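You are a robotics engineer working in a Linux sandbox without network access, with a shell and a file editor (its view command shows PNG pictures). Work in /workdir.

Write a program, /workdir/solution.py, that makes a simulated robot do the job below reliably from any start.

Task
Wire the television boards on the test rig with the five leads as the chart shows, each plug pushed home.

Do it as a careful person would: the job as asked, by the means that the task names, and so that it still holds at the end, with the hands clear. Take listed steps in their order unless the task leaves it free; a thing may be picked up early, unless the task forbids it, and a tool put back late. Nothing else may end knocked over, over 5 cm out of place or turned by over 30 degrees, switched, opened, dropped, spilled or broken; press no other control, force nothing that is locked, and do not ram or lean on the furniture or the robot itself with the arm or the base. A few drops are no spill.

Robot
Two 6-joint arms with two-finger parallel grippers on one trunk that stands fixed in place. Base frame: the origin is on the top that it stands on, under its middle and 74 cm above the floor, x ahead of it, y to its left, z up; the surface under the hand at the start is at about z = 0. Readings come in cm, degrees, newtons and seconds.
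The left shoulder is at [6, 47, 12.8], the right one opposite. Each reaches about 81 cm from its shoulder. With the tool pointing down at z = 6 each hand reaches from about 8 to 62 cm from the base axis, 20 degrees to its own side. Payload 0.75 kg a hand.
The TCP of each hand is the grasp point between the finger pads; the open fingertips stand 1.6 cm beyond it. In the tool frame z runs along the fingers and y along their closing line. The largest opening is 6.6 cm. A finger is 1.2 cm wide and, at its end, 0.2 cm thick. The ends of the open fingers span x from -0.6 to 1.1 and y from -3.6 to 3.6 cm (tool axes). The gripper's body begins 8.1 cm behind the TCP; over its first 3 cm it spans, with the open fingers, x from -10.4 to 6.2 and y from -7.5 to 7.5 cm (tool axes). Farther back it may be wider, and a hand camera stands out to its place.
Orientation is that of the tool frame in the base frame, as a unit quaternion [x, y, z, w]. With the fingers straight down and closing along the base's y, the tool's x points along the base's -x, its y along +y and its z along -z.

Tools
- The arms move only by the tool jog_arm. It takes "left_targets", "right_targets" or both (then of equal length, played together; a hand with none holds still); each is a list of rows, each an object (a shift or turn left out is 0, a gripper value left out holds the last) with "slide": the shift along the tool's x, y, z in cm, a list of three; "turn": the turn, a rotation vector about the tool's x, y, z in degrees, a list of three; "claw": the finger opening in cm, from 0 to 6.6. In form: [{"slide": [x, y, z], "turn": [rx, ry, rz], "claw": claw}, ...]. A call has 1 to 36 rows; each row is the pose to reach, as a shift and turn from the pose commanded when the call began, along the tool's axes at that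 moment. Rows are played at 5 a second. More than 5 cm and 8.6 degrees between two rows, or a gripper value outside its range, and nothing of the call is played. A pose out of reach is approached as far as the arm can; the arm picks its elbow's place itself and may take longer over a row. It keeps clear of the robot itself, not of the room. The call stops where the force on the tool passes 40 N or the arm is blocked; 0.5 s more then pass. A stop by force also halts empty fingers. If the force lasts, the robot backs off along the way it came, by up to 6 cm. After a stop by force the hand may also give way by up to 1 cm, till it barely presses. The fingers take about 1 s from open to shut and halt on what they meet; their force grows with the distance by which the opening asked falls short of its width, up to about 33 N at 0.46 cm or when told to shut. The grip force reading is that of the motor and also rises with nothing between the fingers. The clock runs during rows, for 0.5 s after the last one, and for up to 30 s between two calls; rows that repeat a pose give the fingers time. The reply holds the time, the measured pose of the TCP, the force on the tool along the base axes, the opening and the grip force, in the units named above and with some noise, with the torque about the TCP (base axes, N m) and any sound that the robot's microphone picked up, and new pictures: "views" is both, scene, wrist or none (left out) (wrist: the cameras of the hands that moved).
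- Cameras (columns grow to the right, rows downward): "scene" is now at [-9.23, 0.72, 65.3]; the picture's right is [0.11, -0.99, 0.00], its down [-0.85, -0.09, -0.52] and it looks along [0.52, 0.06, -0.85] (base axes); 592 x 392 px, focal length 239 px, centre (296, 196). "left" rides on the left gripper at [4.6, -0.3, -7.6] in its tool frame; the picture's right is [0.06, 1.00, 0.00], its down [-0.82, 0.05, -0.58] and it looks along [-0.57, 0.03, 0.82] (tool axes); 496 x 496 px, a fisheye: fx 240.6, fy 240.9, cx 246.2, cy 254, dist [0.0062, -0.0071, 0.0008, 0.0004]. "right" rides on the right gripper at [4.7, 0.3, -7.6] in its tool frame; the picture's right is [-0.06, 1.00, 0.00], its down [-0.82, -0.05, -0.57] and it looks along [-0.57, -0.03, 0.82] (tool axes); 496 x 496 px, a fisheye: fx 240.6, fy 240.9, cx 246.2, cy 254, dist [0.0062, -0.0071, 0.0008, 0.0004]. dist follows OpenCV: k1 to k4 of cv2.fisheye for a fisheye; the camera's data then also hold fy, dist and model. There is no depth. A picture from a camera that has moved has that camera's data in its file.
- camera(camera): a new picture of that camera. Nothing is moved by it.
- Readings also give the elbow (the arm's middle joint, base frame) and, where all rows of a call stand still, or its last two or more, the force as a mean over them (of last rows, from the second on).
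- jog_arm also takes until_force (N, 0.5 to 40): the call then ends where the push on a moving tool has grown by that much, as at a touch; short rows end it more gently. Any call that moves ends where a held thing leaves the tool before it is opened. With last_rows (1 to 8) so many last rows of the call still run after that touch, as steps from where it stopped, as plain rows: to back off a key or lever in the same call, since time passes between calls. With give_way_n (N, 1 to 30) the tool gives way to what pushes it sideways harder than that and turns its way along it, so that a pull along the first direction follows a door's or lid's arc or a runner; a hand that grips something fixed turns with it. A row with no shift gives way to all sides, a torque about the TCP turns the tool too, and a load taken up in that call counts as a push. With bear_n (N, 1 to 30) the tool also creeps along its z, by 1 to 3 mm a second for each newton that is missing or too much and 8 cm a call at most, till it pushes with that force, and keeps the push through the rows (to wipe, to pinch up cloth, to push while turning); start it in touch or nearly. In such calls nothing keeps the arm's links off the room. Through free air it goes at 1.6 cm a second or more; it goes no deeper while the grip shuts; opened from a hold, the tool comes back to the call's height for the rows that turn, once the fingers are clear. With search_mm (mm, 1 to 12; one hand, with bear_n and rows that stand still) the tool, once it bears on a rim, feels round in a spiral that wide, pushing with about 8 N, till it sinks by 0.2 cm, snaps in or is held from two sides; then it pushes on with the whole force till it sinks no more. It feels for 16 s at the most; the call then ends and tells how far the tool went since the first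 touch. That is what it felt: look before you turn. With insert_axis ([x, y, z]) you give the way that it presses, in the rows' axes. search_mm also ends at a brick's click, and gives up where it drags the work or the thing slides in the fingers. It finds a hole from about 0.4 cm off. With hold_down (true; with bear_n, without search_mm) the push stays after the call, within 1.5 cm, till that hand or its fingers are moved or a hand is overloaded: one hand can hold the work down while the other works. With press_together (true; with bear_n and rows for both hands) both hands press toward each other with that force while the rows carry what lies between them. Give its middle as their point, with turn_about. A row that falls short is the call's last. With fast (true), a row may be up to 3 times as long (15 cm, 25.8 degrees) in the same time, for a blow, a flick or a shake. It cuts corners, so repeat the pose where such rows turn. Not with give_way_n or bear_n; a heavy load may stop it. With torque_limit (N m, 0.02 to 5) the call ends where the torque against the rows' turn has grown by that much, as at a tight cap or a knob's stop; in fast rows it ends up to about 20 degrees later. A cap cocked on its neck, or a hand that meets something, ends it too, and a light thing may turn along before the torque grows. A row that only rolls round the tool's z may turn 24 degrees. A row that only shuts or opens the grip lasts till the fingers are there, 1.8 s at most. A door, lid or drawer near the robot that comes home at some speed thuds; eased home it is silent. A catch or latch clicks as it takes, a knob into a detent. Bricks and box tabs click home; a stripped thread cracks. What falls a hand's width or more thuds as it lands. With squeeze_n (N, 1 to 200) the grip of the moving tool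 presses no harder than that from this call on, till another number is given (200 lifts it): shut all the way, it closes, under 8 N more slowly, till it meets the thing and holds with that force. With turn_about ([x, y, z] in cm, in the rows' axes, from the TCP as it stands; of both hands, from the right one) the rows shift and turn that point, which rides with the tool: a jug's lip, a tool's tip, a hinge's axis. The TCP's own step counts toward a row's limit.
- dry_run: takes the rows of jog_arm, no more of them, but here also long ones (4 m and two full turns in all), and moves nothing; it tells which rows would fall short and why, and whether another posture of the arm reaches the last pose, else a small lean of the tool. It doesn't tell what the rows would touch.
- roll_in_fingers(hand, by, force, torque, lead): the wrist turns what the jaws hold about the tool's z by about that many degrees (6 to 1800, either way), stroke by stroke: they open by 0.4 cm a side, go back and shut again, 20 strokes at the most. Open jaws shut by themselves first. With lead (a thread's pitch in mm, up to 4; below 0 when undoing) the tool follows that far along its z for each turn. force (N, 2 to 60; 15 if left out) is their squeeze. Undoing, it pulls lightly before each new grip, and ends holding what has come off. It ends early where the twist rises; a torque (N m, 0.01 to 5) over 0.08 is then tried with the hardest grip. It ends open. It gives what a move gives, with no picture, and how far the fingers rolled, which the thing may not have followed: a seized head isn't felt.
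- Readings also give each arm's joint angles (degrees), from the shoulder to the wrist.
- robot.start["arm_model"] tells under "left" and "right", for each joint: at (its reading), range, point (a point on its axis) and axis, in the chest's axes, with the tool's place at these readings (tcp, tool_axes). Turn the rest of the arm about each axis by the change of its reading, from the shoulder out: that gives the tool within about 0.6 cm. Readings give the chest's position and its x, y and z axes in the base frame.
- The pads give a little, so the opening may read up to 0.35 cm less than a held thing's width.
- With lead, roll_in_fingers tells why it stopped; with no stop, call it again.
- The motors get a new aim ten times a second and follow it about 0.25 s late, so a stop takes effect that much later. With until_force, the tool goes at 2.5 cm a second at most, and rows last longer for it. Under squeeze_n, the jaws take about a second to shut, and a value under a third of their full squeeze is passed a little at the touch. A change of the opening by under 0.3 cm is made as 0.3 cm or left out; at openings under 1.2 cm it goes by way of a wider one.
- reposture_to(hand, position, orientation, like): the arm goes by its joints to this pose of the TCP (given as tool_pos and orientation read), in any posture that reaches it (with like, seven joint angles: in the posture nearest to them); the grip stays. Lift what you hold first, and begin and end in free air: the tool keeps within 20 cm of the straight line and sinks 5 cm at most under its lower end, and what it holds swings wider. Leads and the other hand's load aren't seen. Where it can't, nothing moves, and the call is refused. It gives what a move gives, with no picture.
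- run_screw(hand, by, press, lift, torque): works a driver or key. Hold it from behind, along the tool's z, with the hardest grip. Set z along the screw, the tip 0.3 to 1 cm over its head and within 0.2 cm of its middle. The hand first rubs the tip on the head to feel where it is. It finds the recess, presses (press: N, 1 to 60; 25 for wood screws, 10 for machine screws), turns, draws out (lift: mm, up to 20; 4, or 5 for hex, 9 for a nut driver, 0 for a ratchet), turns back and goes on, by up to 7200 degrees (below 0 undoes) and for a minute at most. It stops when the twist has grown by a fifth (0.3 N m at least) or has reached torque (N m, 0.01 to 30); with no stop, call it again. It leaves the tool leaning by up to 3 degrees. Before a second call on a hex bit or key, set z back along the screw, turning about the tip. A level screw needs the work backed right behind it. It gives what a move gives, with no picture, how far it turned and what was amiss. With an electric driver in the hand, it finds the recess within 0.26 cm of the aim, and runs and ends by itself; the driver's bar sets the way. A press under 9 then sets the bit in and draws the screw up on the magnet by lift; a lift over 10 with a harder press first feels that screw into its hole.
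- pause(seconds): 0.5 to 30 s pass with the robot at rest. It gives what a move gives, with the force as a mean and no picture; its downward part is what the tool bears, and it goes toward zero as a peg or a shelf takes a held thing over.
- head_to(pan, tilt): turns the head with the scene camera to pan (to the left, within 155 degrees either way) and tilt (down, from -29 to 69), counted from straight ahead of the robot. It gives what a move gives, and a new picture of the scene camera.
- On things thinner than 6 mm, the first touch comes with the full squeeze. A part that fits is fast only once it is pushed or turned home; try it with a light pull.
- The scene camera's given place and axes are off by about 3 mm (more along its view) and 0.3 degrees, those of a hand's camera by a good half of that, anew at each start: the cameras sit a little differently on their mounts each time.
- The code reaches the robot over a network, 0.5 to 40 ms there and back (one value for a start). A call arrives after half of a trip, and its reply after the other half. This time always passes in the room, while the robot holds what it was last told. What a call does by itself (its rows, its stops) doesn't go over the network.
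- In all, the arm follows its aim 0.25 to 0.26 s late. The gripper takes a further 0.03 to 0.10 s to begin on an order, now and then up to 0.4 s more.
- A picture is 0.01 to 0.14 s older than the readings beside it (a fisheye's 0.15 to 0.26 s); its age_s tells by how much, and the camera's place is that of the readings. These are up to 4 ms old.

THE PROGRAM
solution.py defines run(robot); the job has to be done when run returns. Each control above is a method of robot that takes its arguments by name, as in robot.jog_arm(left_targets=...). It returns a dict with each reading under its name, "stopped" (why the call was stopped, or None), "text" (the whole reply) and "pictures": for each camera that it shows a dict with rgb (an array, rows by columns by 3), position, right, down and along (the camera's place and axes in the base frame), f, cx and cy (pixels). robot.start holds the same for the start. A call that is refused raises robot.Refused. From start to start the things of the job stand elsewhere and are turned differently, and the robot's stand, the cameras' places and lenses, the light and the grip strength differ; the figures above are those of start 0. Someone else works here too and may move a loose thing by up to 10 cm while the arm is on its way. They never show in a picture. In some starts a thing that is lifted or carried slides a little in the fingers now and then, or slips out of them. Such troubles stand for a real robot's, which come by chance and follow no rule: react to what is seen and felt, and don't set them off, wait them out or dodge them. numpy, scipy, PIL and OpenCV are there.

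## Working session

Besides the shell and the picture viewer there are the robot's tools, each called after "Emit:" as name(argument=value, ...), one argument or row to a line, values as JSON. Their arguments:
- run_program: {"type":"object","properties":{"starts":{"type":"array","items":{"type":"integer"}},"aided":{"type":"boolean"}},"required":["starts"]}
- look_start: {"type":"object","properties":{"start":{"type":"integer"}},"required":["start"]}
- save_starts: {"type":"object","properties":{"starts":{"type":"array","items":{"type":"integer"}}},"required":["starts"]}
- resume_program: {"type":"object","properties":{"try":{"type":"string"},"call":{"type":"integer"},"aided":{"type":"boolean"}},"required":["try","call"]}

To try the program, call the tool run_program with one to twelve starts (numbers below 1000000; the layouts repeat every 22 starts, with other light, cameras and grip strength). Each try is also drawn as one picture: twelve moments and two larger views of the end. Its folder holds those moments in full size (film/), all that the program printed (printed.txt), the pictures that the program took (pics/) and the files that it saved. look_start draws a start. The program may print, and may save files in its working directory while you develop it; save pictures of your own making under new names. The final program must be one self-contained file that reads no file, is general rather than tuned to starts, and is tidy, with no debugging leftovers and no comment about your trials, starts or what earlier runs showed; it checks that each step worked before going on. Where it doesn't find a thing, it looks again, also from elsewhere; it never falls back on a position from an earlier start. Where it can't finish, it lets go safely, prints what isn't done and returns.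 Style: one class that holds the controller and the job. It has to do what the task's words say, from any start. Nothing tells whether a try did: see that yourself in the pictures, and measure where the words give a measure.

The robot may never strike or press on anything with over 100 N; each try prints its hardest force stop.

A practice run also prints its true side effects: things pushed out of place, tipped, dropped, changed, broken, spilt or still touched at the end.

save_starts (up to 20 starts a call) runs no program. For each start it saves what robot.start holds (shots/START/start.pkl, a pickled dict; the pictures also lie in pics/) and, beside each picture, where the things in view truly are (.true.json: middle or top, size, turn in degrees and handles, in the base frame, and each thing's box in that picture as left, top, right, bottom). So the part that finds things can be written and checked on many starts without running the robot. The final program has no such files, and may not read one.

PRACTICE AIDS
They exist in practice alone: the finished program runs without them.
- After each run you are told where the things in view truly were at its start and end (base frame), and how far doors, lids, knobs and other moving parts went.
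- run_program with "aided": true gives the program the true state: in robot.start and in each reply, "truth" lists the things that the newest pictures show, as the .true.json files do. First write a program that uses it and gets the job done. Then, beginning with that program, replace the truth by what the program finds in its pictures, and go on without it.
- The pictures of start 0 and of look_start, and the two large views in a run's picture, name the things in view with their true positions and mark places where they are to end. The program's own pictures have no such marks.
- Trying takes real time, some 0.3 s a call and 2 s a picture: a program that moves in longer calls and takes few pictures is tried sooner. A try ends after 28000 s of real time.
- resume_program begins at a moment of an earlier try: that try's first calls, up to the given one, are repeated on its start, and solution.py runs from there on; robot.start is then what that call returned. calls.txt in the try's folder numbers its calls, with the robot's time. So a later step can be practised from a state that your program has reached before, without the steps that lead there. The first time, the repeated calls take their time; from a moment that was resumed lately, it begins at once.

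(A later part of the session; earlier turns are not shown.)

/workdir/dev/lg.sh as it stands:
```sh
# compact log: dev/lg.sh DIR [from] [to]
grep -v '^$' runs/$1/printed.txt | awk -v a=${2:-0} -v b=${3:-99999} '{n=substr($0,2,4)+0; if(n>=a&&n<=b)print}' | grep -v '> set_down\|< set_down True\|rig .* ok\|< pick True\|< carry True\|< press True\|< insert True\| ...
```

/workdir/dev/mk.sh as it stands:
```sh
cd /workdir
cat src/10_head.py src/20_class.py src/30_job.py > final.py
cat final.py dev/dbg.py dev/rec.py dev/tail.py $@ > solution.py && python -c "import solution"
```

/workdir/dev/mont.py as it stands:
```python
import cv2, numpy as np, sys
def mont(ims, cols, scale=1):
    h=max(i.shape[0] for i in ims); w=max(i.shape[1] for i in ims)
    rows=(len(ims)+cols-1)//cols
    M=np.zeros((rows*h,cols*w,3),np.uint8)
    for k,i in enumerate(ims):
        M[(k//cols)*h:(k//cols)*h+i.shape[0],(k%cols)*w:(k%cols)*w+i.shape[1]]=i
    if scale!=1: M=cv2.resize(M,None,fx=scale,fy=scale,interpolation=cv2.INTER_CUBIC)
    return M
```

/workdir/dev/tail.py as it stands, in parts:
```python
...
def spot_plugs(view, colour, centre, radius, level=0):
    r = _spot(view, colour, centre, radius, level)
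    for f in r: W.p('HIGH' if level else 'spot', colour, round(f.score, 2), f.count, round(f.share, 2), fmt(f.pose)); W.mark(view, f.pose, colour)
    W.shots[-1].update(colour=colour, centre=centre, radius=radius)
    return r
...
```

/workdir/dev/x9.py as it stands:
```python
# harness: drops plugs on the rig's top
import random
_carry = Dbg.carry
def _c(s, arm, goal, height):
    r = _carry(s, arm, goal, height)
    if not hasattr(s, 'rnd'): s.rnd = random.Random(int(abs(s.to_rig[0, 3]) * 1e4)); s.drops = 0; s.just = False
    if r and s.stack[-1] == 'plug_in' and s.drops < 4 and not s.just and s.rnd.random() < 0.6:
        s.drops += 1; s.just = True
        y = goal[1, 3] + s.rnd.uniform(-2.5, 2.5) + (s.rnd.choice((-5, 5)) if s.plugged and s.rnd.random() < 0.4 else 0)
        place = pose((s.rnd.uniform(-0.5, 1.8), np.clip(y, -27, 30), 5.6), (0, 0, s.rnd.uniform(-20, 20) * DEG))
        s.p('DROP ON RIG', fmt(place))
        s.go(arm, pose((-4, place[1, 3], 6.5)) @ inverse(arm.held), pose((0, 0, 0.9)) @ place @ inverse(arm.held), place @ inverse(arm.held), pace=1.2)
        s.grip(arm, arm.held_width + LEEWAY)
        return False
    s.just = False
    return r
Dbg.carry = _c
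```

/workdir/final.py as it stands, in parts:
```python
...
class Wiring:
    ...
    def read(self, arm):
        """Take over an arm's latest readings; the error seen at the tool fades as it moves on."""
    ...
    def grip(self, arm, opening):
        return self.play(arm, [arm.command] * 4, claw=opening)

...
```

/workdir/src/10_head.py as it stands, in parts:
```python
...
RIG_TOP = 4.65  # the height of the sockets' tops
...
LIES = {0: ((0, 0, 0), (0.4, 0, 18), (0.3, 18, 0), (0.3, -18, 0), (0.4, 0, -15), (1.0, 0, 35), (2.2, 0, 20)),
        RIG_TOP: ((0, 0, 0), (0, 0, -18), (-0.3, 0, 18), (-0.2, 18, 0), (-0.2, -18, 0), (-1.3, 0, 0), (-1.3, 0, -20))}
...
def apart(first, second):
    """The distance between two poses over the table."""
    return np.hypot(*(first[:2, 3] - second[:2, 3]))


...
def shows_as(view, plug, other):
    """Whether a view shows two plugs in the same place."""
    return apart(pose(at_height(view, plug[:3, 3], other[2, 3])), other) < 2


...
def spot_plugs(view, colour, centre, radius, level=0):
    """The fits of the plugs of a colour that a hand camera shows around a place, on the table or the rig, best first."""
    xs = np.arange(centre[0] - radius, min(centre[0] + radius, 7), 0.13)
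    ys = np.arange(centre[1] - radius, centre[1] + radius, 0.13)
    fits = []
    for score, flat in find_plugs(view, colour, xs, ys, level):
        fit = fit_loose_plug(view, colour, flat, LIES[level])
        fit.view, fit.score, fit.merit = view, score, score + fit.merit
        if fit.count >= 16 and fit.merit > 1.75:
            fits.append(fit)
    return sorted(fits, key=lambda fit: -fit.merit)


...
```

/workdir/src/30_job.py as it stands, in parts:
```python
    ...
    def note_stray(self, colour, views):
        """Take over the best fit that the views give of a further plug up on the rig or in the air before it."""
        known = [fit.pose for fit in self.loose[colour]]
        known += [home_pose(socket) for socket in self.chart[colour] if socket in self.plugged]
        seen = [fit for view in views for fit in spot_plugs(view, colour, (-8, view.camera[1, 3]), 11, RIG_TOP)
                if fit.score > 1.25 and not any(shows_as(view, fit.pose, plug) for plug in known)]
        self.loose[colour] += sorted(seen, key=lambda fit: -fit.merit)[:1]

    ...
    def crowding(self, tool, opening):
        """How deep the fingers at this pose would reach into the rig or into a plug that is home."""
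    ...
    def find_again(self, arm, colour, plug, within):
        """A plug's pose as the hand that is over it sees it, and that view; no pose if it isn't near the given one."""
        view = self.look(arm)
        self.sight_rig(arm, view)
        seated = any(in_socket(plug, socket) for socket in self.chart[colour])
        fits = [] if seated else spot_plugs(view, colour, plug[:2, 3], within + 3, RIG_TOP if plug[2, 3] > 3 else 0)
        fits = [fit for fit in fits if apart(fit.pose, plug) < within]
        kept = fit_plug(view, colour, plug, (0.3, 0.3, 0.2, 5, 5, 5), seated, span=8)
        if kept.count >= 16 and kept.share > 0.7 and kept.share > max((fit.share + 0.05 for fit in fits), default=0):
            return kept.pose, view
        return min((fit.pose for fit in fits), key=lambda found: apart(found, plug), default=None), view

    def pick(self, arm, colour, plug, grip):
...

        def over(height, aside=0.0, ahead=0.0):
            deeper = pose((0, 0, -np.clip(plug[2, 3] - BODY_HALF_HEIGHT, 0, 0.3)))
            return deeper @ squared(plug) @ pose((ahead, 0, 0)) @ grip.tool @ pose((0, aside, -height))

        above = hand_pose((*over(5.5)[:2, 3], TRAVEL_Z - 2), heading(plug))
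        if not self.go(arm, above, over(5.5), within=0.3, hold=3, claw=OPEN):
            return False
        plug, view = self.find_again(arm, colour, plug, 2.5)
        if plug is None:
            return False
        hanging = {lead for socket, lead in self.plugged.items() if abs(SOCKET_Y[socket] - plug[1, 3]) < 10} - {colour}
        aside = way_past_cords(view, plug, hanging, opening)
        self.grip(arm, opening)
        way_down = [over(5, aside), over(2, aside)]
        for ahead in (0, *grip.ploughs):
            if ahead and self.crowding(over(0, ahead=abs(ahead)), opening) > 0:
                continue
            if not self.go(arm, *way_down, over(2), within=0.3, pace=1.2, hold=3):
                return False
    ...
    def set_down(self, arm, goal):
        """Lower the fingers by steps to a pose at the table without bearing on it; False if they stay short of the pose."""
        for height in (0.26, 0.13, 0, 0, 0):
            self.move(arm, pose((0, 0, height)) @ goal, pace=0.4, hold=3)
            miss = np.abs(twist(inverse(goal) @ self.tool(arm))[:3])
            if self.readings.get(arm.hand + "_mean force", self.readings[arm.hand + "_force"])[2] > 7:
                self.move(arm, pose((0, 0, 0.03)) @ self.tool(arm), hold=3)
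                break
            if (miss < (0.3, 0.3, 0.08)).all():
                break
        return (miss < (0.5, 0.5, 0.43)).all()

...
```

```bash
cd /workdir && sh dev/lg.sh 031_start161 0 330 | cut -c1-170
```

```text
[ 0] > prepare
[ 7] < prepare True
[ 7] > advance blue
[ 10] < survey ['[-11.1 -1.8 0.5] yaw 29.4', '[-7.6 -7.52 0.5 ] yaw 30.2']
[ 10] > lay_aside yellow [-7.8, -14.2]
[ 13] < survey ['[-14.47 -13.63 0.5 ] yaw 27.2', '[ -9.12 -23.99 0.5 ] yaw 27.2']
[ 13] > shift yellow [-14.47 -13.63 0.5 ] yaw 27.2 [-13. -19.15 0.5 ] yaw -15.0
[ 14] plan right tilt 15 slack 31.3 32.4 crowd 0.0
[ 26] shut 0.0 1.29 31.4 F [0.6, -0.1, -0.8] at [-14.52 -13.66 2.17]
[ 26] > lay_down right yellow [-13. -19.15 0.5 ] yaw -15.0
[ 30] < shift True
[ 30] > advance blue
[ 35] < survey ['[-11.12 -1.75 0.5 ] yaw 29.6', '[-7.62 -7.46 0.5 ] yaw 30.2']
[ 35] > plug_in blue [-7.62 -7.46 0.5 ] yaw 30.2 7
[ 36] plan right tilt 15 slack 23.0 22.1 crowd 0.0
[ 46] shut 0.0 1.57 31.4 F [-0.3, 0.3, 5.7] at [-7.74 -7.55 1.93]
[ 48] DROP ON RIG [ 1.38 -13.28 5.6 ] yaw 15.4
[ 50] > lay_down right blue [ -6. -13.44 0.5 ] yaw -0.0
The blue plug has slipped out of the fingers.
[ 52] < plug_in True
[ 52] > advance blue
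[ 82] HIGH blue 1.41 48 0.87 [ 1.3 -13.6 5.2] yaw 15.3 roll -3.5 pitch 25.7
[ 82] HIGH blue 1.51 30 0.61 [-10.55 -2.9 4.74] yaw 76.3 roll -6.3 pitch -7.9
[ 82] HIGH blue 1.47 37 0.67 [-9.89 -1.81 3.36] yaw 76.7 roll 9.4 pitch -6.3
[ 82] HIGH blue 1.42 43 0.96 [ 1.03 -13.44 5.56] yaw 17.6 roll 5.1 pitch 22.3
[ 82] HIGH blue 1.31 41 0.87 [ 1.49 -13.6 5.12] yaw 10.4 roll -1.2 pitch 2.1
[ 82] HIGH blue 1.51 34 0.6 [-11.26 -3.23 5.12] yaw 76.9 roll -6.9 pitch -3.5
[ 82] HIGH blue 1.27 37 0.67 [-11.05 -0.63 4.19] yaw 82.6 roll -28.4 pitch -15.3
[ 82] < survey ['[-10.15 -1.96 0.5 ] yaw 77.6', '[ 1.03 -13.44 5.56] yaw 17.6 roll 5.1 pitch 22.3']
[ 82] > plug_in blue [ 1.03 -13.44 5.56] yaw 17.6 roll 5.1 pitch 22.3 7
[ 83] plan right tilt 15 slack 28.8 22.1 crowd 0.12
[ 85] again TILTED [ 1.16 -13.44 5.47] yaw 17.3 roll 2.8 pitch 21.3
[ 88] again TILTED [ 1.11 -13.46 5.49] yaw 16.9 roll 2.4 pitch 21.5
[ 96] shut 0.0 1.57 30.9 F [0.9, 1.5, -0.2] at [ 0.41 -13.7 6.8 ]
[111] move [21. 0. -1.61] F [-20.09, 0.03, -1.32] tip [ 0.66 -0.04 -0. ] snap
[115] seated 7 home 38 1.0 [ 0.02 -0.03 0. ] yaw 0.3 roll 0.2 pitch -0.4
[115] < plug_in True
[115] > advance blue
[120] < survey ['[-10.27 -1.7 0.5 ] yaw 75.9']
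[120] > plug_in blue [-10.27 -1.7 0.5 ] yaw 75.9 6
[121] plan right tilt 15 slack 20.0 17.4 crowd 0.0
[123] again TILTED [-10.2 -1.64 0.61] yaw 77.1 roll -12.0 pitch 1.1
[126] again TILTED [-10.22 -1.67 0.7 ] yaw 76.6 roll -14.4 pitch 0.8
[131] shut 0.0 1.57 31.1 F [0.2, 2.6, -0.6] at [-10.65 -1.76 2.43]
[133] DROP ON RIG [ 1.51 -6.9 5.6 ] yaw 1.4
[136] > lay_down right blue [-6. -6.81 0.5 ] yaw -0.0
The blue plug has slipped out of the fingers.
[138] < plug_in True
[138] > advance blue
[141] < survey ['[-1.78 -5.62 0.5 ] yaw 13.3']
[141] > lay_aside green [-7.8, -14.2, -2.6, -20.4]
[144] < survey ['[-11.04 16.06 0.5 ] yaw 20.0', '[-4.55 -0.86 0.5 ] yaw 20.4']
[144] > shift green [-4.55 -0.86 0.5 ] yaw 20.4 [-6. 2.39 0.5 ] yaw 15.0
[145] plan right tilt 15 slack 15.5 12.8 crowd 0.0
[155] shut 0.0 1.29 31.0 F [-0.2, -2.5, 1.1] at [-4.71 -0.88 1.89]
[155] > lay_down right green [-6. 2.39 0.5 ] yaw 15.0
[159] < shift True
[159] > advance blue
[164] < survey ['[-1.77 -5.65 0.5 ] yaw 13.7']
[164] > plug_in blue [-1.77 -5.65 0.5 ] yaw 13.7 6
[165] plan right tilt 15 slack 17.7 17.4 crowd 0.0
[175] shut 0.0 1.57 30.8 F [0.3, 1.7, 3.9] at [-1.92 -5.7 1.83]
[177] DROP ON RIG [ 0.22 -11.56 5.6 ] yaw 4.0
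[179] > lay_down right blue [-6. -8.68 0.5 ] yaw -0.0
The blue plug has slipped out of the fingers.
[181] < plug_in True
[181] > advance blue
[186] < survey ['[ 0.72 -11.05 0.5 ] yaw -24.3']
[186] > plug_in blue [ 0.72 -11.05 0.5 ] yaw -24.3 6
[187] plan right tilt 33 slack 19.1 21.1 crowd 1.86
[189] again NOTHING
[189] < pick FAILED
[189] > free_up blue [ 0.72 -11.05 0.5 ] yaw -24.3
[189] > shift blue [ 0.72 -11.05 0.5 ] yaw -24.3 [-6. -8.82 0.5 ] yaw -24.3
[192] plan right tilt 33 slack 19.2 19.6 crowd 0.0
[194] again NOTHING
[194] < pick FAILED
[194] < shift True
[194] < plug_in True
[194] > advance blue
[202] < survey ['[ 0.32 -12.02 0.5 ] yaw -25.3']
[202] > plug_in blue [ 0.32 -12.02 0.5 ] yaw -25.3 6
[203] plan right tilt 33 slack 19.9 21.1 crowd 1.51
[205] again NOTHING
[205] < pick FAILED
[205] > free_up blue [ 0.32 -12.02 0.5 ] yaw -25.3
[205] > shift blue [ 0.32 -12.02 0.5 ] yaw -25.3 [-6. -8.74 0.5 ] yaw -25.3
[208] plan right tilt 33 slack 20.0 19.3 crowd 0.13
[210] again NOTHING
[210] < pick FAILED
[210] < shift True
[210] < plug_in True
[210] > advance blue
[218] < survey ['[ 0.33 -11.97 0.5 ] yaw -25.4']
[218] > plug_in blue [ 0.33 -11.97 0.5 ] yaw -25.4 6
[219] plan right tilt 33 slack 19.8 21.1 crowd 1.52
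[221] again NOTHING
[221] < pick FAILED
[221] > free_up blue [ 0.33 -11.97 0.5 ] yaw -25.4
[221] > shift blue [ 0.33 -11.97 0.5 ] yaw -25.4 [-6. -8.69 0.5 ] yaw -25.4
[224] plan right tilt 33 slack 19.9 19.2 crowd 0.07
[226] again NOTHING
[226] < pick FAILED
[226] < shift True
[226] < plug_in True
[226] > advance yellow
[231] < survey ['[-12.89 -19.06 0.5 ] yaw -7.0', '[ -9.09 -24. 0.5 ] yaw 26.7']
[231] > plug_in yellow [-12.89 -19.06 0.5 ] yaw -7.0 5
[232] plan right tilt 15 slack 32.9 13.1 crowd 0.0
[241] shut 0.0 1.29 31.3 F [0.1, 0.6, 5.5] at [-12.95 -18.94 2.07]
[255] move [17. 0. -1.] F [-16.86, -1.71, -0.47] tip [ 0.66 -0.05 0.01] snap
[259] seated 5 home 34 1.0 [ 0.02 -0.03 0.01] yaw 0.1 roll 0.1 pitch -1.0
[259] < plug_in True
[259] > advance yellow
[264] < survey ['[ -8.73 -22.52 0.5 ] yaw -49.8']
[264] > plug_in yellow [ -8.73 -22.52 0.5 ] yaw -49.8 8
[265] plan right tilt 15 slack 29.8 26.4 crowd 0.0
[271] rig right BAD 13 1.0 [0. 0. 0.] [0. 0. 0.] at [ -9.21 -21.93 3.83]
[276] shut 0.0 1.29 30.7 F [-1.3, -2.9, 3.7] at [ -8.86 -22.5 1.98]
[291] move [21. 0. -1.17] F [-10.66, 5.17, -11.69] tip [ 0.66 -0.05 0.08] snap
[295] seated 8 home 34 1.0 [ 0.01 -0.03 0.01] yaw -0.2 roll 0.3 pitch -0.6
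[295] < plug_in True
[295] > advance green
[306] < survey ['[-11.02 15.98 0.5 ] yaw 12.2', '[-5.95 2.38 0.5 ] yaw 22.7']
[306] > plug_in green [-5.95 2.38 0.5 ] yaw 22.7 9
[307] plan right tilt 15 slack 13.3 29.8 crowd 0.0
[318] shut 0.0 1.29 30.9 F [-1.2, 1.6, 5.0] at [-6.16 2.33 1.98]
[320] DROP ON RIG [ 1.2 -27. 5.6] yaw -15.0
[323] > lay_down right green [ -6. -26.91 0.5 ] yaw -0.0
The green plug has slipped out of the fingers.
[325] < plug_in True
[325] > advance green
The yellow plug is not home in socket 9.
Not done: blue plug in socket 7
```

```bash
cd /workdir && for d in 031_start147 031_start156; do echo == $d; sh dev/lg.sh $d | grep 'DROP\|HIGH\|plug_in [a-z]\|FAILED\|NOTHING\|free_up\|force\|blocked\|TILTED' | cut -c1-150 | head -90; done; cat dev/show.py
```

```text
== 031_start147
[ 35] > plug_in blue [-8.11 -8.24 0.5 ] yaw 1.0 6
[ 67] > plug_in blue [ -5.18 -16.86 0.5 ] yaw -29.0 7
[105] > plug_in yellow [ -8.68 -21.12 0.5 ] yaw -24.3 5
[141] > plug_in yellow [-12.93 -23.16 0.5 ] yaw -66.3 8
[155] DROP ON RIG [ 1.75 -19.74 5.6 ] yaw -5.0
[186] HIGH yellow 0.93 42 0.95 [ 1.2 -19.45 5.2 ] yaw -16.8 roll -3.5 pitch 4.9
[186] HIGH yellow 1.19 44 1.0 [ 1.2 -19.59 5.14] yaw -18.7 roll -0.3 pitch 3.9
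[186] HIGH yellow 1.23 33 0.77 [-1.06 -2.77 4.18] yaw 5.6 roll 3.4 pitch -13.8
[186] HIGH yellow 1.26 34 0.81 [-1.34 -2.51 4.81] yaw -1.9 roll -5.1 pitch -17.3
[186] HIGH yellow 1.24 31 0.74 [-1.86 -2.63 5.08] yaw -1.9 roll 0.4 pitch -2.1
[210] HIGH yellow 0.92 44 1.0 [ 1.19 -19.45 5.22] yaw -16.6 roll -3.7 pitch 5.0
[210] HIGH yellow 1.12 52 0.87 [ 1.17 -19.51 5.18] yaw -20.7 roll -5.1 pitch 3.9
[210] HIGH yellow 1.23 33 0.77 [-1.05 -2.74 4.13] yaw 5.1 roll 3.4 pitch -12.7
[210] HIGH yellow 1.28 34 0.81 [-1.3 -2.53 4.7 ] yaw -2.3 roll -4.3 pitch -16.1
[210] HIGH yellow 1.24 34 0.81 [-1.69 -2.66 4.92] yaw -2.1 roll 0.3 pitch -12.5
[234] HIGH yellow 0.9 44 1.0 [ 1.23 -19.46 5.18] yaw -16.7 roll -5.6 pitch 11.1
[234] HIGH yellow 1.2 44 1.0 [ 1.16 -19.5 5.22] yaw -19.1 roll -2.9 pitch 4.4
[234] HIGH yellow 1.25 33 0.77 [-1.06 -2.77 4.21] yaw 5.1 roll 4.4 pitch -13.7
[234] HIGH yellow 0.96 30 0.97 [ 1.14 -19.36 5.18] yaw -6.7 roll 1.8 pitch -7.5
[234] HIGH yellow 1.26 34 0.81 [-1.31 -2.52 4.74] yaw -2.0 roll -4.9 pitch -18.4
[234] HIGH yellow 1.25 31 0.82 [-1.52 -2.69 5.03] yaw -0.8 roll -1.3 pitch -29.4
[258] HIGH yellow 1.11 44 1.0 [ 1.19 -19.59 5.14] yaw -18.0 roll -0.3 pitch 4.0
[258] HIGH yellow 1.25 39 0.78 [-1.19 -2.98 4.64] yaw -3.8 roll 3.3 pitch 8.7
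[258] HIGH yellow 1.3 44 0.73 [-1.51 -2.48 5.08] yaw -2.8 roll -5.8 pitch -0.8
[258] HIGH yellow 1.24 32 0.73 [-1.83 -2.67 5.1 ] yaw 0.2 roll 0.2 pitch -0.6
[282] HIGH yellow 0.93 44 1.0 [ 1.23 -19.46 5.19] yaw -15.7 roll -2.9 pitch 4.7
[282] HIGH yellow 1.18 44 1.0 [ 1.2 -19.59 5.14] yaw -17.7 roll -0.5 pitch 4.3
[282] HIGH yellow 1.21 40 0.8 [-1.2 -3. 4.67] yaw -4.0 roll 2.4 pitch 6.4
[282] HIGH yellow 0.94 25 1.0 [ 1.11 -19.37 5.19] yaw -12.7 roll 2.0 pitch 1.6
[282] HIGH yellow 1.31 44 0.77 [-1.51 -2.48 5.06] yaw -2.7 roll -6.2 pitch -2.2
[282] HIGH yellow 1.28 32 0.76 [-1.87 -2.64 5.08] yaw 0.6 roll 0.4 pitch -2.6
[288] > plug_in green [-6.99 2.16 0.5 ] yaw 18.4 9
[326] > plug_in green [-9.98 2.29 0.5 ] yaw 57.4 4
[340] DROP ON RIG [ 1.28 -0.98 5.6 ] yaw 6.4
[376] HIGH green 1.45 40 0.91 [-0.27 -1.67 5.18] yaw 18.0 roll -5.0 pitch 3.1
[376] HIGH green 1.11 41 0.75 [ 0.24 -2.64 3.68] yaw 14.3 roll -18.4 pitch -1.3
[376] HIGH green 1.51 39 0.89 [-0.22 -1.7 5.18] yaw 24.5 roll -0.5 pitch 2.9
[376] HIGH green 1.43 41 0.93 [ 0.94 -1.94 3.79] yaw 17.4 roll -9.4 pitch 17.8
[376] HIGH green 1.34 33 0.75 [ -1.03 -26.14 3.89] yaw 0.0 roll 0.1 pitch -2.7
[376] > plug_in green [-0.22 -1.7 5.18] yaw 24.5 roll -0.5 pitch 2.9 4
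[380] HIGH green 1.54 39 0.89 [-0.24 -1.69 5.18] yaw 23.7 roll -1.9 pitch -0.8
[383] HIGH green 1.56 38 0.9 [-0.22 -1.69 5.17] yaw 22.7 roll -4.2 pitch 1.3
[417] > plug_in black [-3.61 20.24 0.5 ] yaw 0.2 3
[443] move [21. 0. -1.57] F [-15.9, -4.54, -6.32] tip [ 0.35 0.01 -0.04] stopped in row 4 (left hand): the arm was blocked; the commanded pose is now 
[444] < press FAILED
[468] > plug_in black [-6.82 20.76 0.5 ] yaw 44.5 2
[483] DROP ON RIG [0.57 8.85 5.6 ] yaw -17.3
[516] HIGH black 1.19 37 0.82 [-0.89 11.32 4.02] yaw -19.4 roll -3.5 pitch 17.7
[516] HIGH black 1.19 45 0.82 [-0.54 11.09 3.61] yaw -20.4 roll 2.2 pitch 23.8
[516] HIGH black 1.09 33 0.69 [-1.34 7.95 5.1 ] yaw 1.3 roll 4.3 pitch 2.3
[516] HIGH black 1.14 37 0.76 [-1.75 11.39 4.77] yaw -20.1 roll -8.2 pitch 21.6
[544] HIGH black 1.16 37 0.82 [-1.01 11.38 4.24] yaw -20.1 roll -4.4 pitch 13.3
[544] HIGH black 1.2 47 0.85 [-0.52 11.12 3.52] yaw -21.0 roll 0.1 pitch 22.0
[544] HIGH black 1.12 38 0.78 [-1.1 7.88 4.45] yaw -0.9 roll 0.2 pitch -17.5
[572] HIGH black 1.17 37 0.82 [-0.99 11.39 4.18] yaw -20.4 roll -2.3 pitch 13.1
[572] HIGH black 1.19 47 0.85 [-0.54 11.1 3.57] yaw -20.0 roll 2.3 pitch 22.5
[572] HIGH black 1.11 33 0.69 [-1.34 7.93 5.1 ] yaw 0.5 roll 6.0 pitch 1.9
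[600] HIGH black 1.14 36 0.8 [-1.03 11.39 4.26] yaw -20.0 roll -3.1 pitch 14.0
[600] HIGH black 1.22 47 0.85 [-0.53 11.1 3.57] yaw -20.2 roll 1.7 pitch 22.4
[600] HIGH black 1.12 35 0.71 [-1.34 7.92 5.09] yaw 0.3 roll 2.6 pitch 3.0
[600] HIGH black 1.12 37 0.77 [-1.09 11.27 3.9 ] yaw -18.7 roll -3.6 pitch 23.5
[600] HIGH black 1.06 38 0.79 [-0.2 -5.62 4.94] yaw -14.4 roll -12.0 pitch 5.9
[628] HIGH black 1.16 40 0.82 [-0.86 11.32 3.96] yaw -20.1 roll -2.6 pitch 18.2
[628] HIGH black 1.16 45 0.82 [-0.56 11.09 3.65] yaw -20.6 roll 2.4 pitch 23.3
[628] HIGH black 1.14 38 0.78 [-0.99 7.88 4.06] yaw 0.2 roll 1.9 pitch -3.3
[628] HIGH black 1.08 36 0.75 [-1.07 11.27 3.88] yaw -18.9 roll -3.2 pitch 22.4
[628] HIGH black 1.15 31 0.67 [-0.44 -5.6 5.17] yaw -14.6 roll -9.3 pitch 1.2
[632] > plug_in red [-11.59 29.47 0.5 ] yaw -33.8 1
[666] > plug_in red [-7.25 33.4 0.5 ] yaw 45.7 0
[679] DROP ON RIG [ 0.27 30. 5.6 ] yaw 0.6
[688] > plug_in red [-2.27 29.67 0.5 ] yaw 13.0 0
[743] > plug_in yellow [ -1.69 -17.96 0.5 ] yaw -13.9 8
[803] HIGH black 1.16 38 0.84 [-0.91 11.34 4.07] yaw -19.8 roll -2.2 pitch 17.5
[803] HIGH black 1.2 46 0.84 [-0.77 11.07 4.04] yaw -19.9 roll -10.9 pitch 8.1
[803] HIGH black 1.1 35 0.71 [-1.31 7.93 5.09] yaw 0.2 roll 2.7 pitch 1.4
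[803] HIGH black 1.14 37 0.76 [-1.18 11.29 4.02] yaw -18.5 roll -4.0 pitch 21.8
[803] HIGH black 1.05 38 0.78 [ 0.46 -0.82 5.25] yaw -4.0 roll -2.2 pitch 4.3
[803] HIGH black 1.2 39 0.64 [-1.41 4.06 5.28] yaw -164.5 roll -2.1 pitch 8.7
[831] HIGH black 1.18 41 0.82 [-0.9 11.34 4.03] yaw -20.7 roll -4.5 pitch 16.7
[831] HIGH black 1.12 20 0.71 [-1.41 8.13 4.97] yaw -0.9 roll 0.4 pitch -17.9
[831] HIGH black 1.18 44 0.8 [-0.63 11.12 3.67] yaw -17.7 roll 1.4 pitch 10.6
[831] HIGH black 1.08 38 0.78 [-1.09 7.89 4.44] yaw -1.4 roll 1.8 pitch -20.1
[859] HIGH black 1.19 37 0.82 [-1.04 11.38 4.3 ] yaw -20.1 roll -3.6 pitch 12.8
[859] HIGH black 1.19 46 0.84 [-0.67 11.1 3.75] yaw -17.6 roll 2.6 pitch 9.5
[859] HIGH black 1.12 38 0.78 [-1.11 7.87 4.49] yaw -0.5 roll -2.3 pitch -21.4
[859] HIGH black 1.15 35 0.71 [-1.79 11.39 4.82] yaw -20.0 roll -6.9 pitch 19.4
[887] HIGH black 1.18 49 0.86 [-0.76 11.25 3.78] yaw -20.8 roll -6.8 pitch 23.2
[887] HIGH black 1.19 45 0.82 [-0.67 11.1 3.76] yaw -18.2 roll 1.1 pitch 9.8
[887] HIGH black 1.07 38 0.78 [-1.14 7.88 4.6 ] yaw -0.5 roll 1.5 pitch -20.9
[887] HIGH black 1.15 34 0.71 [-1.93 11.47 5.13] yaw -17.6 roll -1.7 pitch 2.3
== 031_start156
[ 34] > plug_in blue [ -4.37 -12.31 0.5 ] yaw 4.4 6
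[ 72] > plug_in blue [ -3.77 -18.44 0.5 ] yaw -23.8 7
[ 87] DROP ON RIG [ 0.35 -12.02 5.6 ] yaw -17.1
[ 97] > plug_in blue [ 0.39 -12.07 0.5 ] yaw 15.4 7
[100] again NOTHING
[100] < pick FAILED
[100] > free_up blue [ 0.39 -12.07 0.5 ] yaw 15.4
[105] again NOTHING
[105] < pick FAILED
[110] > plug_in blue [ 0.38 -12.32 0.5 ] yaw 17.0 7
[113] again NOTHING
[113] < pick FAILED
[113] > free_up blue [ 0.38 -12.32 0.5 ] yaw 17.0
[118] again NOTHING
[118] < pick FAILED
[123] > plug_in blue [ 0.39 -12.33 0.5 ] yaw 16.6 7
[126] again NOTHING
[126] < pick FAILED
[126] > free_up blue [ 0.39 -12.33 0.5 ] yaw 16.6
[131] again NOTHING
[131] < pick FAILED
[136] > plug_in blue [ 0.38 -12.32 0.5 ] yaw 13.6 7
[139] again NOTHING
[139] < pick FAILED
[139] > free_up blue [ 0.38 -12.32 0.5 ] yaw 13.6
[144] again NOTHING
[144] < pick FAILED
[149] > plug_in blue [ 0.39 -12.33 0.5 ] yaw 16.3 7
[152] again NOTHING
[152] < pick FAILED
[152] > free_up blue [ 0.39 -12.33 0.5 ] yaw 16.3
[157] again NOTHING
[157] < pick FAILED
[168] > plug_in yellow [ -5.2 -22.24 0.5 ] yaw 9.3 5
[203] > plug_in yellow [ -7.05 -22.76 0.5 ] yaw -46.5 8
[217] DROP ON RIG [ 0.41 -18.21 5.6 ] yaw 6.5
[228] > plug_in yellow [ -2.36 -17.85 0.5 ] yaw -15.3 8
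[268] > plug_in green [-6.94 2.27 0.5 ] yaw 28.7 9
[281] DROP ON RIG [ 1.79 -27. 5.6 ] yaw -12.9
[319] HIGH green 1.49 42 0.81 [-12.36 1.67 2.92] yaw 66.1 roll 3.2 pitch 6.5
[319] HIGH green 1.49 32 0.62 [-11.5 1.34 4.56] yaw 68.0 roll -9.5 pitch 8.4
[319] HIGH green 1.5 34 0.77 [-13.02 0.56 3.39] yaw 64.7 roll -5.7 pitch 0.6
[319] HIGH green 1.47 36 0.75 [-13.33 2.88 4.58] yaw 61.9 roll 3.7 pitch 0.4
[319] HIGH green 1.31 27 0.54 [ 2.18 -26.81 4.7 ] yaw -102.9 roll 11.1 pitch -2.9
[319] HIGH green 1.24 28 0.53 [ -0.86 -17.11 5.16] yaw -179.7 roll -12.9 pitch -0.5
[319] > plug_in green [-12.44 1.6 0.5 ] yaw 68.1 4
[357] > plug_in green [ -3.69 -23.81 0.5 ] yaw -33.8 9
[398] > plug_in black [-11.14 20.68 0.5 ] yaw -15.0 3
[432] > plug_in black [-9.37 22.05 0.5 ] yaw 60.0 2
[466] > plug_in red [-4.31 30.75 0.5 ] yaw -16.1 1
[501] > plug_in red [-5.11 33.2 0.5 ] yaw 34.1 0
[516] DROP ON RIG [ 0.72 27.03 5.6 ] yaw 6.3
[526] > plug_in red [-1.6 28. 0.5] yaw 2.4 0
[580] > plug_in yellow [ -1.17 -20.34 3.82] yaw -1.4 roll 0.3 pitch 5.4 8
[585] again TILTED [ -1.12 -20.34 3.75] yaw -1.2 roll 0.4 pitch 8.7
[589] again TILTED [ -1.14 -20.35 3.72] yaw -1.0 roll 0.1 pitch 7.8
[668] HIGH blue 1.45 43 0.88 [ -0.8 -11.81 5.08] yaw 17.6 roll 1.6 pitch 0.8
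[668] HIGH blue 1.34 48 0.79 [-1.33 -7.99 4.54] yaw 2.1 roll 4.7 pitch -6.2
[668] HIGH blue 1.43 49 0.98 [ -0.09 -11.74 3.77] yaw 16.5 roll -4.5 pitch 3.2
[668] HIGH blue 1.35 32 0.71 [-0.99 -7.8 4.21] yaw -0.3 roll -4.4 pitch 18.5
[668] HIGH blue 1.47 42 0.86 [ -0.51 -12.45 5.11] yaw 24.6 roll 2.7 pitch 0.5
[668] HIGH blue 1.41 42 0.88 [ -1.25 -11.84 5.07] yaw 15.9 roll -6.8 pitch 2.7
[668] HIGH blue 1.19 51 0.84 [-0.94 -7.81 3.78] yaw 2.5 roll 6.1 pitch -3.1
[668] > plug_in blue [ -0.09 -11.74 3.77] yaw 16.5 roll -4.5 pitch 3.2 7
[672] HIGH blue 1.34 48 0.98 [ -0.22 -11.82 3.82] yaw 19.3 roll -0.6 pitch 9.6
[672] HIGH blue 1.37 32 0.78 [-1.06 -7.91 3.99] yaw 2.5 roll 1.5 pitch -8.4
[672] again TILTED [ -0.22 -11.82 3.82] yaw 19.3 roll -0.6 pitch 9.6
[675] HIGH blue 1.42 47 1.0 [ -0.15 -11.84 3.63] yaw 18.2 roll -4.0 pitch 10.6
[675] again TILTED [ -0.15 -11.84 3.63] yaw 18.2 roll -4.0 pitch 10.6
[679] move F [-1.1, -2.4, 5.9] miss [-0.73 -0.22 1.03] stopped in row 4 (right hand): the force on the tool passed its limit at 48 N (the readings are
[680] move F [-2.3, -2.1, 5.9] miss [-0.72 -0.2 1.15] stopped in row 5 (right hand): the force on the tool passed its limit at 46 N (the readings are 
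[681] move F [-1.4, -1.9, 4.6] miss [-0.71 -0.2 1.3 ] stopped in row 5 (right hand): the force on the tool passed its limit at 44 N (the readings are 
[682] move F [-1.9, -2.4, 5.0] miss [-0.7 -0.2 1.29] stopped in row 5 (right hand): the force on the tool passed its limit at 48 N (the readings are f
[683] move F [-2.0, -2.2, 5.6] miss [-0.7 -0.19 1.3 ] stopped in row 5 (right hand): the force on the tool passed its limit at 51 N (the readings are 
[683] < pick FAILED
[683] > free_up blue [ -0.09 -11.74 3.77] yaw 16.5 roll -4.5 pitch 3.2
[690] HIGH blue 1.33 49 1.0 [ -0.31 -11.86 3.9 ] yaw 19.0 roll -1.9 pitch 9.0
[690] HIGH blue 1.31 25 0.71 [-0.97 -7.83 3.82] yaw -0.2 roll -0.0 pitch -1.6
[690] again TILTED [ -0.31 -11.86 3.9 ] yaw 19.0 roll -1.9 pitch 9.0
[693] HIGH blue 1.34 36 1.0 [ -0.02 -11.8 3.52] yaw 18.6 roll -2.6 pitch 11.3
[693] HIGH blue 1.33 26 0.59 [ 3.26 -10.69 5.29] yaw 17.7 roll 4.5 pitch 3.7
[693] again TILTED [ -0.02 -11.8 3.52] yaw 18.6 roll -2.6 pitch 11.3
[706] > plug_in blue [ -3.95 -15.63 0.5 ] yaw -19.2 7
import sys,glob; sys.path.insert(0,'dev')
from mont import *
d=sys.argv[1]; cols=int(sys.argv[2]); crop=[int(x) for x in sys.argv[3].split(',')]; sc=float(sys.argv[4])
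ims=[]
for k in sys.argv[5:]:
    for f in sorted(glob.glob(f'{d}/d{k}_*.jpg'),key=lambda f:'rig' in f)[:1]:
        im=cv2.imread(f)[crop[1]:crop[3],crop[0]:crop[2]].copy(); im=cv2.resize(im,None,fx=sc,fy=sc,interpolation=cv2.INTER_AREA if sc<1 else cv2.INTER_CUBIC)
        cv2.putText(im,f.split('/')[-1][:-4],(4,16),0,0.55,(0,255,255),1,cv2.LINE_AA); ims.append(im)
cv2.imwrite('dev/v/a.png',mont(ims,cols))
```

```bash
cd /workdir && grep -h -A14 'plan .*crowd' runs/0[12]*/printed.txt runs/031*/printed.txt | awk '/plan .*crowd/{c=$NF; t=$0} /shut|pick FAILED|NOTHING|passed its limit/{if(c>0.05){print c, substr(t,1,40), "->", substr($0,1,70); c=0}}' | sort -rn | sed 's/  */ /g' | head -50; sh dev/lg.sh 031_start161 325 420 | cut -c1-150 | head -50
```

```text
1.86 [187] plan right tilt 33 slack 19.1 21 -> [189] again NOTHING
1.53 [708] plan right tilt 33 slack 19.7 21 -> [710] again NOTHING
1.52 [676] plan right tilt 33 slack 19.8 21 -> [678] again NOTHING
1.52 [219] plan right tilt 33 slack 19.8 21 -> [221] again NOTHING
1.51 [203] plan right tilt 33 slack 19.9 21 -> [205] again NOTHING
1.47 [660] plan right tilt 33 slack 20.3 21 -> [662] again NOTHING
1.46 [724] plan right tilt 33 slack 20.0 21 -> [726] again NOTHING
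1.41 [692] plan right tilt 33 slack 20.7 21 -> [694] again NOTHING
1.36 [124] plan right tilt 33 slack 26.7 25 -> [126] again NOTHING
1.36 [111] plan right tilt 33 slack 26.8 25 -> [113] again NOTHING
1.35 [150] plan right tilt 33 slack 26.6 25 -> [152] again NOTHING
1.35 [137] plan right tilt 25 slack 24.0 24 -> [139] again NOTHING
1.33 [ 98] plan right tilt 33 slack 26.4 25 -> [100] again NOTHING
0.57 [118] plan right tilt 15 slack 23.5 11 -> [129] shut 0.0 1.27 32.8 F [-0.5, -0.6, 1.7] at [ -2.96 -17.23 
0.57 [115] plan right tilt 15 slack 23.3 11 -> [126] shut 0.0 1.29 33.1 F [-2.0, -2.2, 1.1] at [ -2.81 -17.17 
0.57 [109] plan right tilt 15 slack 22.8 11 -> [119] shut 0.0 1.28 33.2 F [2.7, 2.9, -0.3] at [ -2.87 -17.19 2
0.42 [697] plan right tilt 25 slack 20.4 -> [699] again NOTHING
0.41 [106] plan right tilt 15 slack 23.3 11 -> [117] shut 0.0 1.3 25.1 F [-0.3, -0.7, 4.0] at [ -2.91 -17.54 1
0.31 [103] plan right tilt 5 slack 22.7 9.3 -> [114] shut 0.0 1.27 32.7 F [0.5, 0.7, 0.1] at [ -2.74 -17.4 1.
0.28 [109] plan right tilt 5 slack 22.8 9.3 -> [121] shut 0.0 1.28 33.0 F [0.2, 0.7, -0.8] at [ -2.66 -17.54 1
0.18 [744] plan right tilt 25 slack 27.9 30 -> [755] shut 0.0 1.29 33.1 F [0.5, 0.6, 2.4] at [ -2.09 -17.73 1.
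0.17 [665] plan right tilt 33 slack 20.4 -> [667] again NOTHING
0.16 [729] plan right tilt 33 slack 20.1 -> [731] again NOTHING
0.14 [377] plan right tilt 15 slack 14.9 9. -> [391] shut 0.0 1.29 32.7 F [0.3, -0.5, 0.4] at [-0.55 -1.78 6.53
0.13 [395] plan right tilt 15 slack 28.7 29 -> [406] shut 0.0 1.29 31.1 F [-1.1, 0.1, 3.2] at [ -3.51 -23.48 1
0.13 [318] plan left tilt 15 slack 7.6 10.6 -> [331] shut 0.0 1.3 29.8 F [-1.0, 1.5, 0.0] at [-4.04 1.19 1.98]
0.13 [208] plan right tilt 33 slack 20.0 -> [210] again NOTHING
0.12 [ 83] plan right tilt 15 slack 28.8 22 -> [ 96] shut 0.0 1.57 30.9 F [0.9, 1.5, -0.2] at [ 0.41 -13.7 6
0.11 [354] plan right tilt 15 slack 22.2 11 -> [363] < pick FAILED
0.1 [138] plan right tilt 33 slack 22.6 13 -> [152] shut 0.0 1.27 33.1 F [-0.8, -0.1, 2.8] at [ -4.68 -19.14 
0.1 [129] plan right tilt 25 slack 23.5 12 -> [140] shut 0.0 1.27 32.6 F [-1.7, -2.1, -0.5] at [ -5.1 -19.82 
0.09 [339] plan right tilt 15 slack 22.3 11 -> [348] < pick FAILED
0.08 [258] plan right tilt 33 slack 21.7 13 -> [269] shut 0.0 1.27 32.3 F [0.1, 0.9, 1.0] at [ -5.29 -19.23 2.
0.07 [224] plan right tilt 33 slack 19.9 -> [226] again NOTHING
0.07 [113] plan right tilt 15 slack 23.1 10 -> [123] shut 0.0 1.27 32.4 F [-0.9, 0.1, 1.1] at [ -3.19 -17.79 1
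0.06 [325] plan right tilt 15 slack 22.3 11 -> [333] < pick FAILED
[325] < plug_in True
[325] > advance green
[358] HIGH green 1.44 35 0.88 [-11.69 2.44 2.89] yaw 61.7 roll 0.4 pitch -12.4
[358] HIGH green 1.39 33 0.65 [-11.1 1.98 3.44] yaw 65.5 roll 9.9 pitch 4.7
[358] HIGH green 1.45 36 0.82 [-12.23 1.12 3.32] yaw 61.6 roll -6.5 pitch 0.3
[358] HIGH green 1.12 38 0.95 [ 0.83 -26.93 5.67] yaw -11.9 roll 5.4 pitch 25.8
[358] HIGH green 1.48 41 0.85 [-12.3 3.06 3.42] yaw 61.3 roll -7.1 pitch 1.4
[358] < survey ['[-11.54 2.13 0.5 ] yaw 62.7']
[358] > plug_in green [-11.54 2.13 0.5 ] yaw 62.7 4
[359] plan right tilt 15 slack 17.2 8.7 crowd 0.0
[372] shut 0.0 1.29 31.1 F [-1.9, 0.2, 6.1] at [-12.12 2.26 2. ]
[385] move [17. 0. -1.03] F [-18.11, -3.64, 0.26] tip [ 0.69 -0.05 -0.04] snap
[389] seated 4 home 34 1.0 [ 0.03 -0.03 -0.01] yaw 0.2 roll 0.0 pitch -0.7
[389] < plug_in True
[389] > advance green
[394] < survey ['[ -3.34 -23.66 0.5 ] yaw -33.1']
[394] > plug_in green [ -3.34 -23.66 0.5 ] yaw -33.1 9
[395] plan right tilt 15 slack 28.7 29.8 crowd 0.13
[406] shut 0.0 1.29 31.1 F [-1.1, 0.1, 3.2] at [ -3.51 -23.48 1.93]
[420] move [21. 0. -1.61] F [-16.21, 1.31, -3.43] tip [ 0.63 -0.03 0.08] snap
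```

```bash
cd /workdir && python - <<'EOF'
p='src/30_job.py'; s=open(p).read()
def rep(a,b):
    global s
    assert s.count(a)==1,(s.count(a),a); s=s.replace(a,b)
rep('''                if fit.score > 1.25 and not any(shows_as(view, fit.pose, plug) for plug in known)]
''','''                if fit.count >= 30 and fit.share > 0.8 and not any(shows_as(view, fit.pose, plug) for plug in known)]
''')
rep('''        fits = [] if seated else spot_plugs(view, colour, plug[:2, 3], within + 3, RIG_TOP if plug[2, 3] > 3 else 0)
        fits = [fit for fit in fits if apart(fit.pose, plug) < within]
''','''        fits = []
        for level in () if seated else sorted(LIES, key=lambda level: abs(plug[2, 3] - 0.7 - level)):
            fits = fits or [fit for fit in spot_plugs(view, colour, plug[:2, 3], within + 3, level)
                            if apart(fit.pose, plug) < within]
''')
rep('''        plug, view = self.find_again(arm, colour, plug, 2.5)
        if plug is None:
            return False
''','''        plug, view = self.find_again(arm, colour, plug, 2.5)
        if plug is None or self.crowding(plug @ grip.tool, opening) > 0.75:
            return False
''')
rep('''            if (miss < (0.3, 0.3, 0.08)).all():
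                break
''','''            if arm.halted or (miss < (0.3, 0.3, 0.08)).all():
                break
''')
open(p,'w').write(s)
p='src/10_head.py'; s=open(p).read()
rep('''        fit.view, fit.score, fit.merit = view, score, score + fit.merit
''','''        fit.view, fit.merit = view, score + fit.merit
''')
open(p,'w').write(s)
p='dev/tail.py'; s=open(p).read()
rep("round(f.score, 2)","round(f.merit, 2)")
open(p,'w').write(s)
EOF
sh dev/mk.sh dev/x9.py; awk 'length > 124 {print FILENAME": "FNR": "length}' final.py
```

```text
(no output)
```

Emit:
run_program(
  starts=[161,147,156],
  aided=true,
)

```text
start 161: the program ran to its end; ended at 1286 s after 942 calls; force stops 0; side effects: none; picture: runs/032_start161/film.png
truly, at the start (base frame, cm): red lead middle [27.3, 35.8, 0.3]; red plug middle [36.0, 34.2, 0.5], turned -121.0 degrees; red plug middle [32.6, 28.7, 0.5], turned -121.0 degrees; black lead middle [22.7, 18.7, 0.3]; black plug middle [30.6, 22.8, 0.5], turned -84.0 degrees; black plug middle [31.2, 16.3, 0.5], turned -84.0 degrees; blue lead middle [20.5, -13.9, 0.4]; blue plug middle [25.9, -6.9, 0.5], turned -60.0 degrees; blue plug middle [29.3, -12.6, 0.5], turned -60.0 degrees; yellow lead middle [17.2, -28.1, 0.3]; yellow plug middle [22.6, -18.8, 0.5], turned -63.0 degrees; yellow plug middle [27.8, -29.0, 0.5], turned -63.0 degrees; green lead middle [20.0, -1.2, 0.2]; green plug middle [26.0, 10.8, 0.5], turned -69.0 degrees; green plug middle [32.5, -6.0, 0.5], turned -69.0 degrees; wiring chart middle [59.9, -16.4, 11.5], turned -92.0 degrees
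truly, at the end (base frame, cm): red lead middle [27.9, 19.9, 2.9]; red plug middle [35.9, 24.0, 3.9], turned -90.0 degrees; red plug middle [36.0, 15.7, 4.0], turned -90.0 degrees; black lead middle [27.8, 6.2, 3.0]; black plug middle [36.0, 9.8, 4.0], turned -90.0 degrees; black plug middle [35.9, 2.5, 4.0], turned -90.0 degrees; blue lead middle [27.9, -16.2, 2.4]; blue plug middle [35.9, -13.1, 4.0], turned -90.0 degrees; blue plug middle [35.9, -19.4, 4.0], turned -90.0 degrees; yellow lead middle [27.5, -16.7, 2.5]; yellow plug middle [35.9, -7.9, 4.0], turned -90.0 degrees; yellow plug middle [35.8, -25.6, 4.0], turned -93.0 degrees; green lead middle [28.1, -17.1, 2.9]; green plug middle [35.9, -2.8, 4.0], turned -89.0 degrees; green plug middle [35.9, -31.4, 4.0], turned -90.0 degrees; wiring chart middle [59.9, -16.4, 11.5], turned -92.0 degrees
0.04 -0.11] [-0.    0.13  0.08] at [ -2.53 -17.29   9.74]
[934]  seated 7 home 37 1.0 [ 0.01 -0.02 -0.01] yaw 0.2 roll -0.1 pitch -1.3
[934]  seated 8 NOT HOME 46 1.0 [-0.1   0.03 -0.01] yaw -5.4 roll -3.9 pitch 0.4
[939]  rig right ok 133 0.96 [-0.02 -0.05 -0.09] [-0.13  0.04  0.03] at [ -2.61 -23.4    9.91]
[939]  seated 8 home 33 1.0 [-0.07  0.07 -0.01] yaw -1.4 roll 0.9 pitch -3.2
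[939]  seated 9 home 37 0.8 [ 0.01 -0.03 -0.  ] yaw -2.7 roll -1.9 pitch -1.0
All five leads are plugged home.

start 147: the program ran to its end; ended at 1468 s after 1034 calls; force stops 2, the hardest at 41 N; side effects: none; picture: runs/032_start147/film.png
truly, at the start (base frame, cm): red lead middle [20.4, 31.1, 0.3]; red plug middle [29.0, 29.3, 0.5], turned -123.0 degrees; red plug middle [25.4, 23.9, 0.5], turned -123.0 degrees; black lead middle [25.2, 18.3, 0.3]; black plug middle [33.5, 21.4, 0.5], turned -91.0 degrees; black plug middle [33.5, 14.9, 0.5], turned -91.0 degrees; blue lead middle [20.7, -16.9, 0.3]; blue plug middle [28.9, -13.5, 0.5], turned -89.0 degrees; blue plug middle [29.0, -20.0, 0.5], turned -89.0 degrees; yellow lead middle [17.7, -28.1, 0.3]; yellow plug middle [28.3, -26.5, 0.5], turned -114.0 degrees; yellow plug middle [23.7, -37.0, 0.5], turned -114.0 degrees; green lead middle [20.0, 0.2, 0.2]; green plug middle [29.1, 9.9, 0.5], turned -86.0 degrees; green plug middle [30.5, -8.0, 0.5], turned -86.0 degrees; wiring chart middle [59.4, -1.8, 11.5], turned -91.0 degrees
truly, at the end (base frame, cm): red lead middle [27.9, 19.9, 2.9]; red plug middle [35.9, 24.0, 3.9], turned -90.0 degrees; red plug middle [35.9, 15.7, 4.0], turned -90.0 degrees; black lead middle [27.8, 6.2, 3.1]; black plug middle [35.9, 9.8, 4.0], turned -90.0 degrees; black plug middle [36.0, 2.5, 4.0], turned -90.0 degrees; blue lead middle [27.9, -16.3, 2.6]; blue plug middle [35.9, -13.1, 4.0], turned -90.0 degrees; blue plug middle [35.9, -19.4, 4.0], turned -90.0 degrees; yellow lead middle [27.5, -16.8, 2.7]; yellow plug middle [35.9, -7.9, 4.0], turned -89.0 degrees; yellow plug middle [35.9, -25.6, 3.9], turned -90.0 degrees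; green lead middle [25.5, -15.1, 1.3]; green plug middle [35.9, -2.8, 4.0], turned -90.0 degrees; green plug middle [29.6, -31.8, 1.2], turned -123.0 degrees
40 0.87 [-0.   -0.04 -0.01] yaw 2.7 roll 2.7 pitch -0.5
[1026]  seated 5 home 45 0.98 [-0.02 -0.05  0.01] yaw -1.9 roll -3.8 pitch 0.3
[1026]  seated 6 home 35 0.97 [ 0.02 -0.04 -0.01] yaw 0.9 roll 0.8 pitch -0.6
[1031]  rig right ok 166 0.95 [-0.01 -0.04 -0.09] [-0.07  0.25  0.05] at [ -2.48 -17.23   9.73]
[1031]  seated 7 home 45 0.9 [ 0.   -0.02  0.  ] yaw 1.5 roll 2.2 pitch -1.4
[1031]  seated 8 home 25 0.76 [ 0.02 -0.04 -0.03] yaw -2.0 roll 0.0 pitch -0.6
Not done: green plug in socket 10

start 156: the program ran to its end; ended at 959 s after 702 calls; force stops 0; side effects: none; picture: runs/032_start156/film.png
truly, at the start (base frame, cm): red lead middle [25.9, 30.9, 0.3]; red plug middle [34.8, 31.4, 0.5], turned -108.0 degrees; red plug middle [32.7, 25.2, 0.5], turned -108.0 degrees; black lead middle [18.7, 20.4, 0.3]; black plug middle [27.5, 21.5, 0.5], turned -105.0 degrees; black plug middle [25.9, 15.2, 0.5], turned -105.0 degrees; blue lead middle [24.6, -21.4, 0.3]; blue plug middle [32.6, -17.6, 0.5], turned -86.0 degrees; blue plug middle [33.1, -24.0, 0.5], turned -86.0 degrees; yellow lead middle [23.8, -34.6, 0.3]; yellow plug middle [31.8, -27.4, 0.5], turned -80.0 degrees; yellow plug middle [33.7, -38.8, 0.5], turned -80.0 degrees; green lead middle [18.1, -5.3, 0.2]; green plug middle [24.4, 6.4, 0.5], turned -70.0 degrees; green plug middle [30.4, -10.5, 0.5], turned -70.0 degrees; wiring chart middle [59.3, 1.1, 11.5], turned -89.0 degrees
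truly, at the end (base frame, cm): red lead middle [27.9, 19.9, 2.8]; red plug middle [35.9, 24.0, 3.9], turned -90.0 degrees; red plug middle [36.0, 15.7, 4.0], turned -90.0 degrees; black lead middle [27.8, 6.2, 3.1]; black plug middle [35.9, 9.8, 4.0], turned -90.0 degrees; black plug middle [35.9, 2.5, 4.0], turned -90.0 degrees; blue lead middle [27.9, -16.3, 2.5]; blue plug middle [35.9, -13.1, 4.0], turned -90.0 degrees; blue plug middle [35.9, -19.4, 4.0], turned -90.0 degrees; yellow lead middle [27.5, -16.8, 2.6]; yellow plug middle [35.9, -8.0, 3.9], turned -89.0 degrees; yellow plug middle [35.9, -25.6, 3.9], turned -90.0 degrees; green lead middle [28.2, -17.1, 2.5]; green plug middle [35.9, -2.7, 4.0], turned -89.0 degrees; green plug middle [35.9, -31.4, 4.0], turned -91.0 degrees
.01 -0.05 -0.01] yaw 0.2 roll 0.7 pitch -0.3
[694]  rig right ok 146 0.95 [-0.06 -0.03 -0.09] [-0.09 -0.04  0.11] at [ -2.37 -17.26   9.95]
[694]  seated 7 home 44 0.88 [-0.02 -0.04  0.  ] yaw 2.1 roll 2.0 pitch -0.9
[694]  seated 8 home 33 1.0 [-0.06 -0.03 -0.03] yaw -1.3 roll -0.0 pitch 1.5
[699]  rig right ok 100 0.98 [-0.04 -0.05 -0.12] [-0.04  0.12  0.05] at [ -2.5  -29.37   9.89]
[699]  seated 9 home 33 1.0 [ 0.03  0.03 -0.01] yaw -0.7 roll 0.0 pitch -3.9
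All five leads are plugged home.
```

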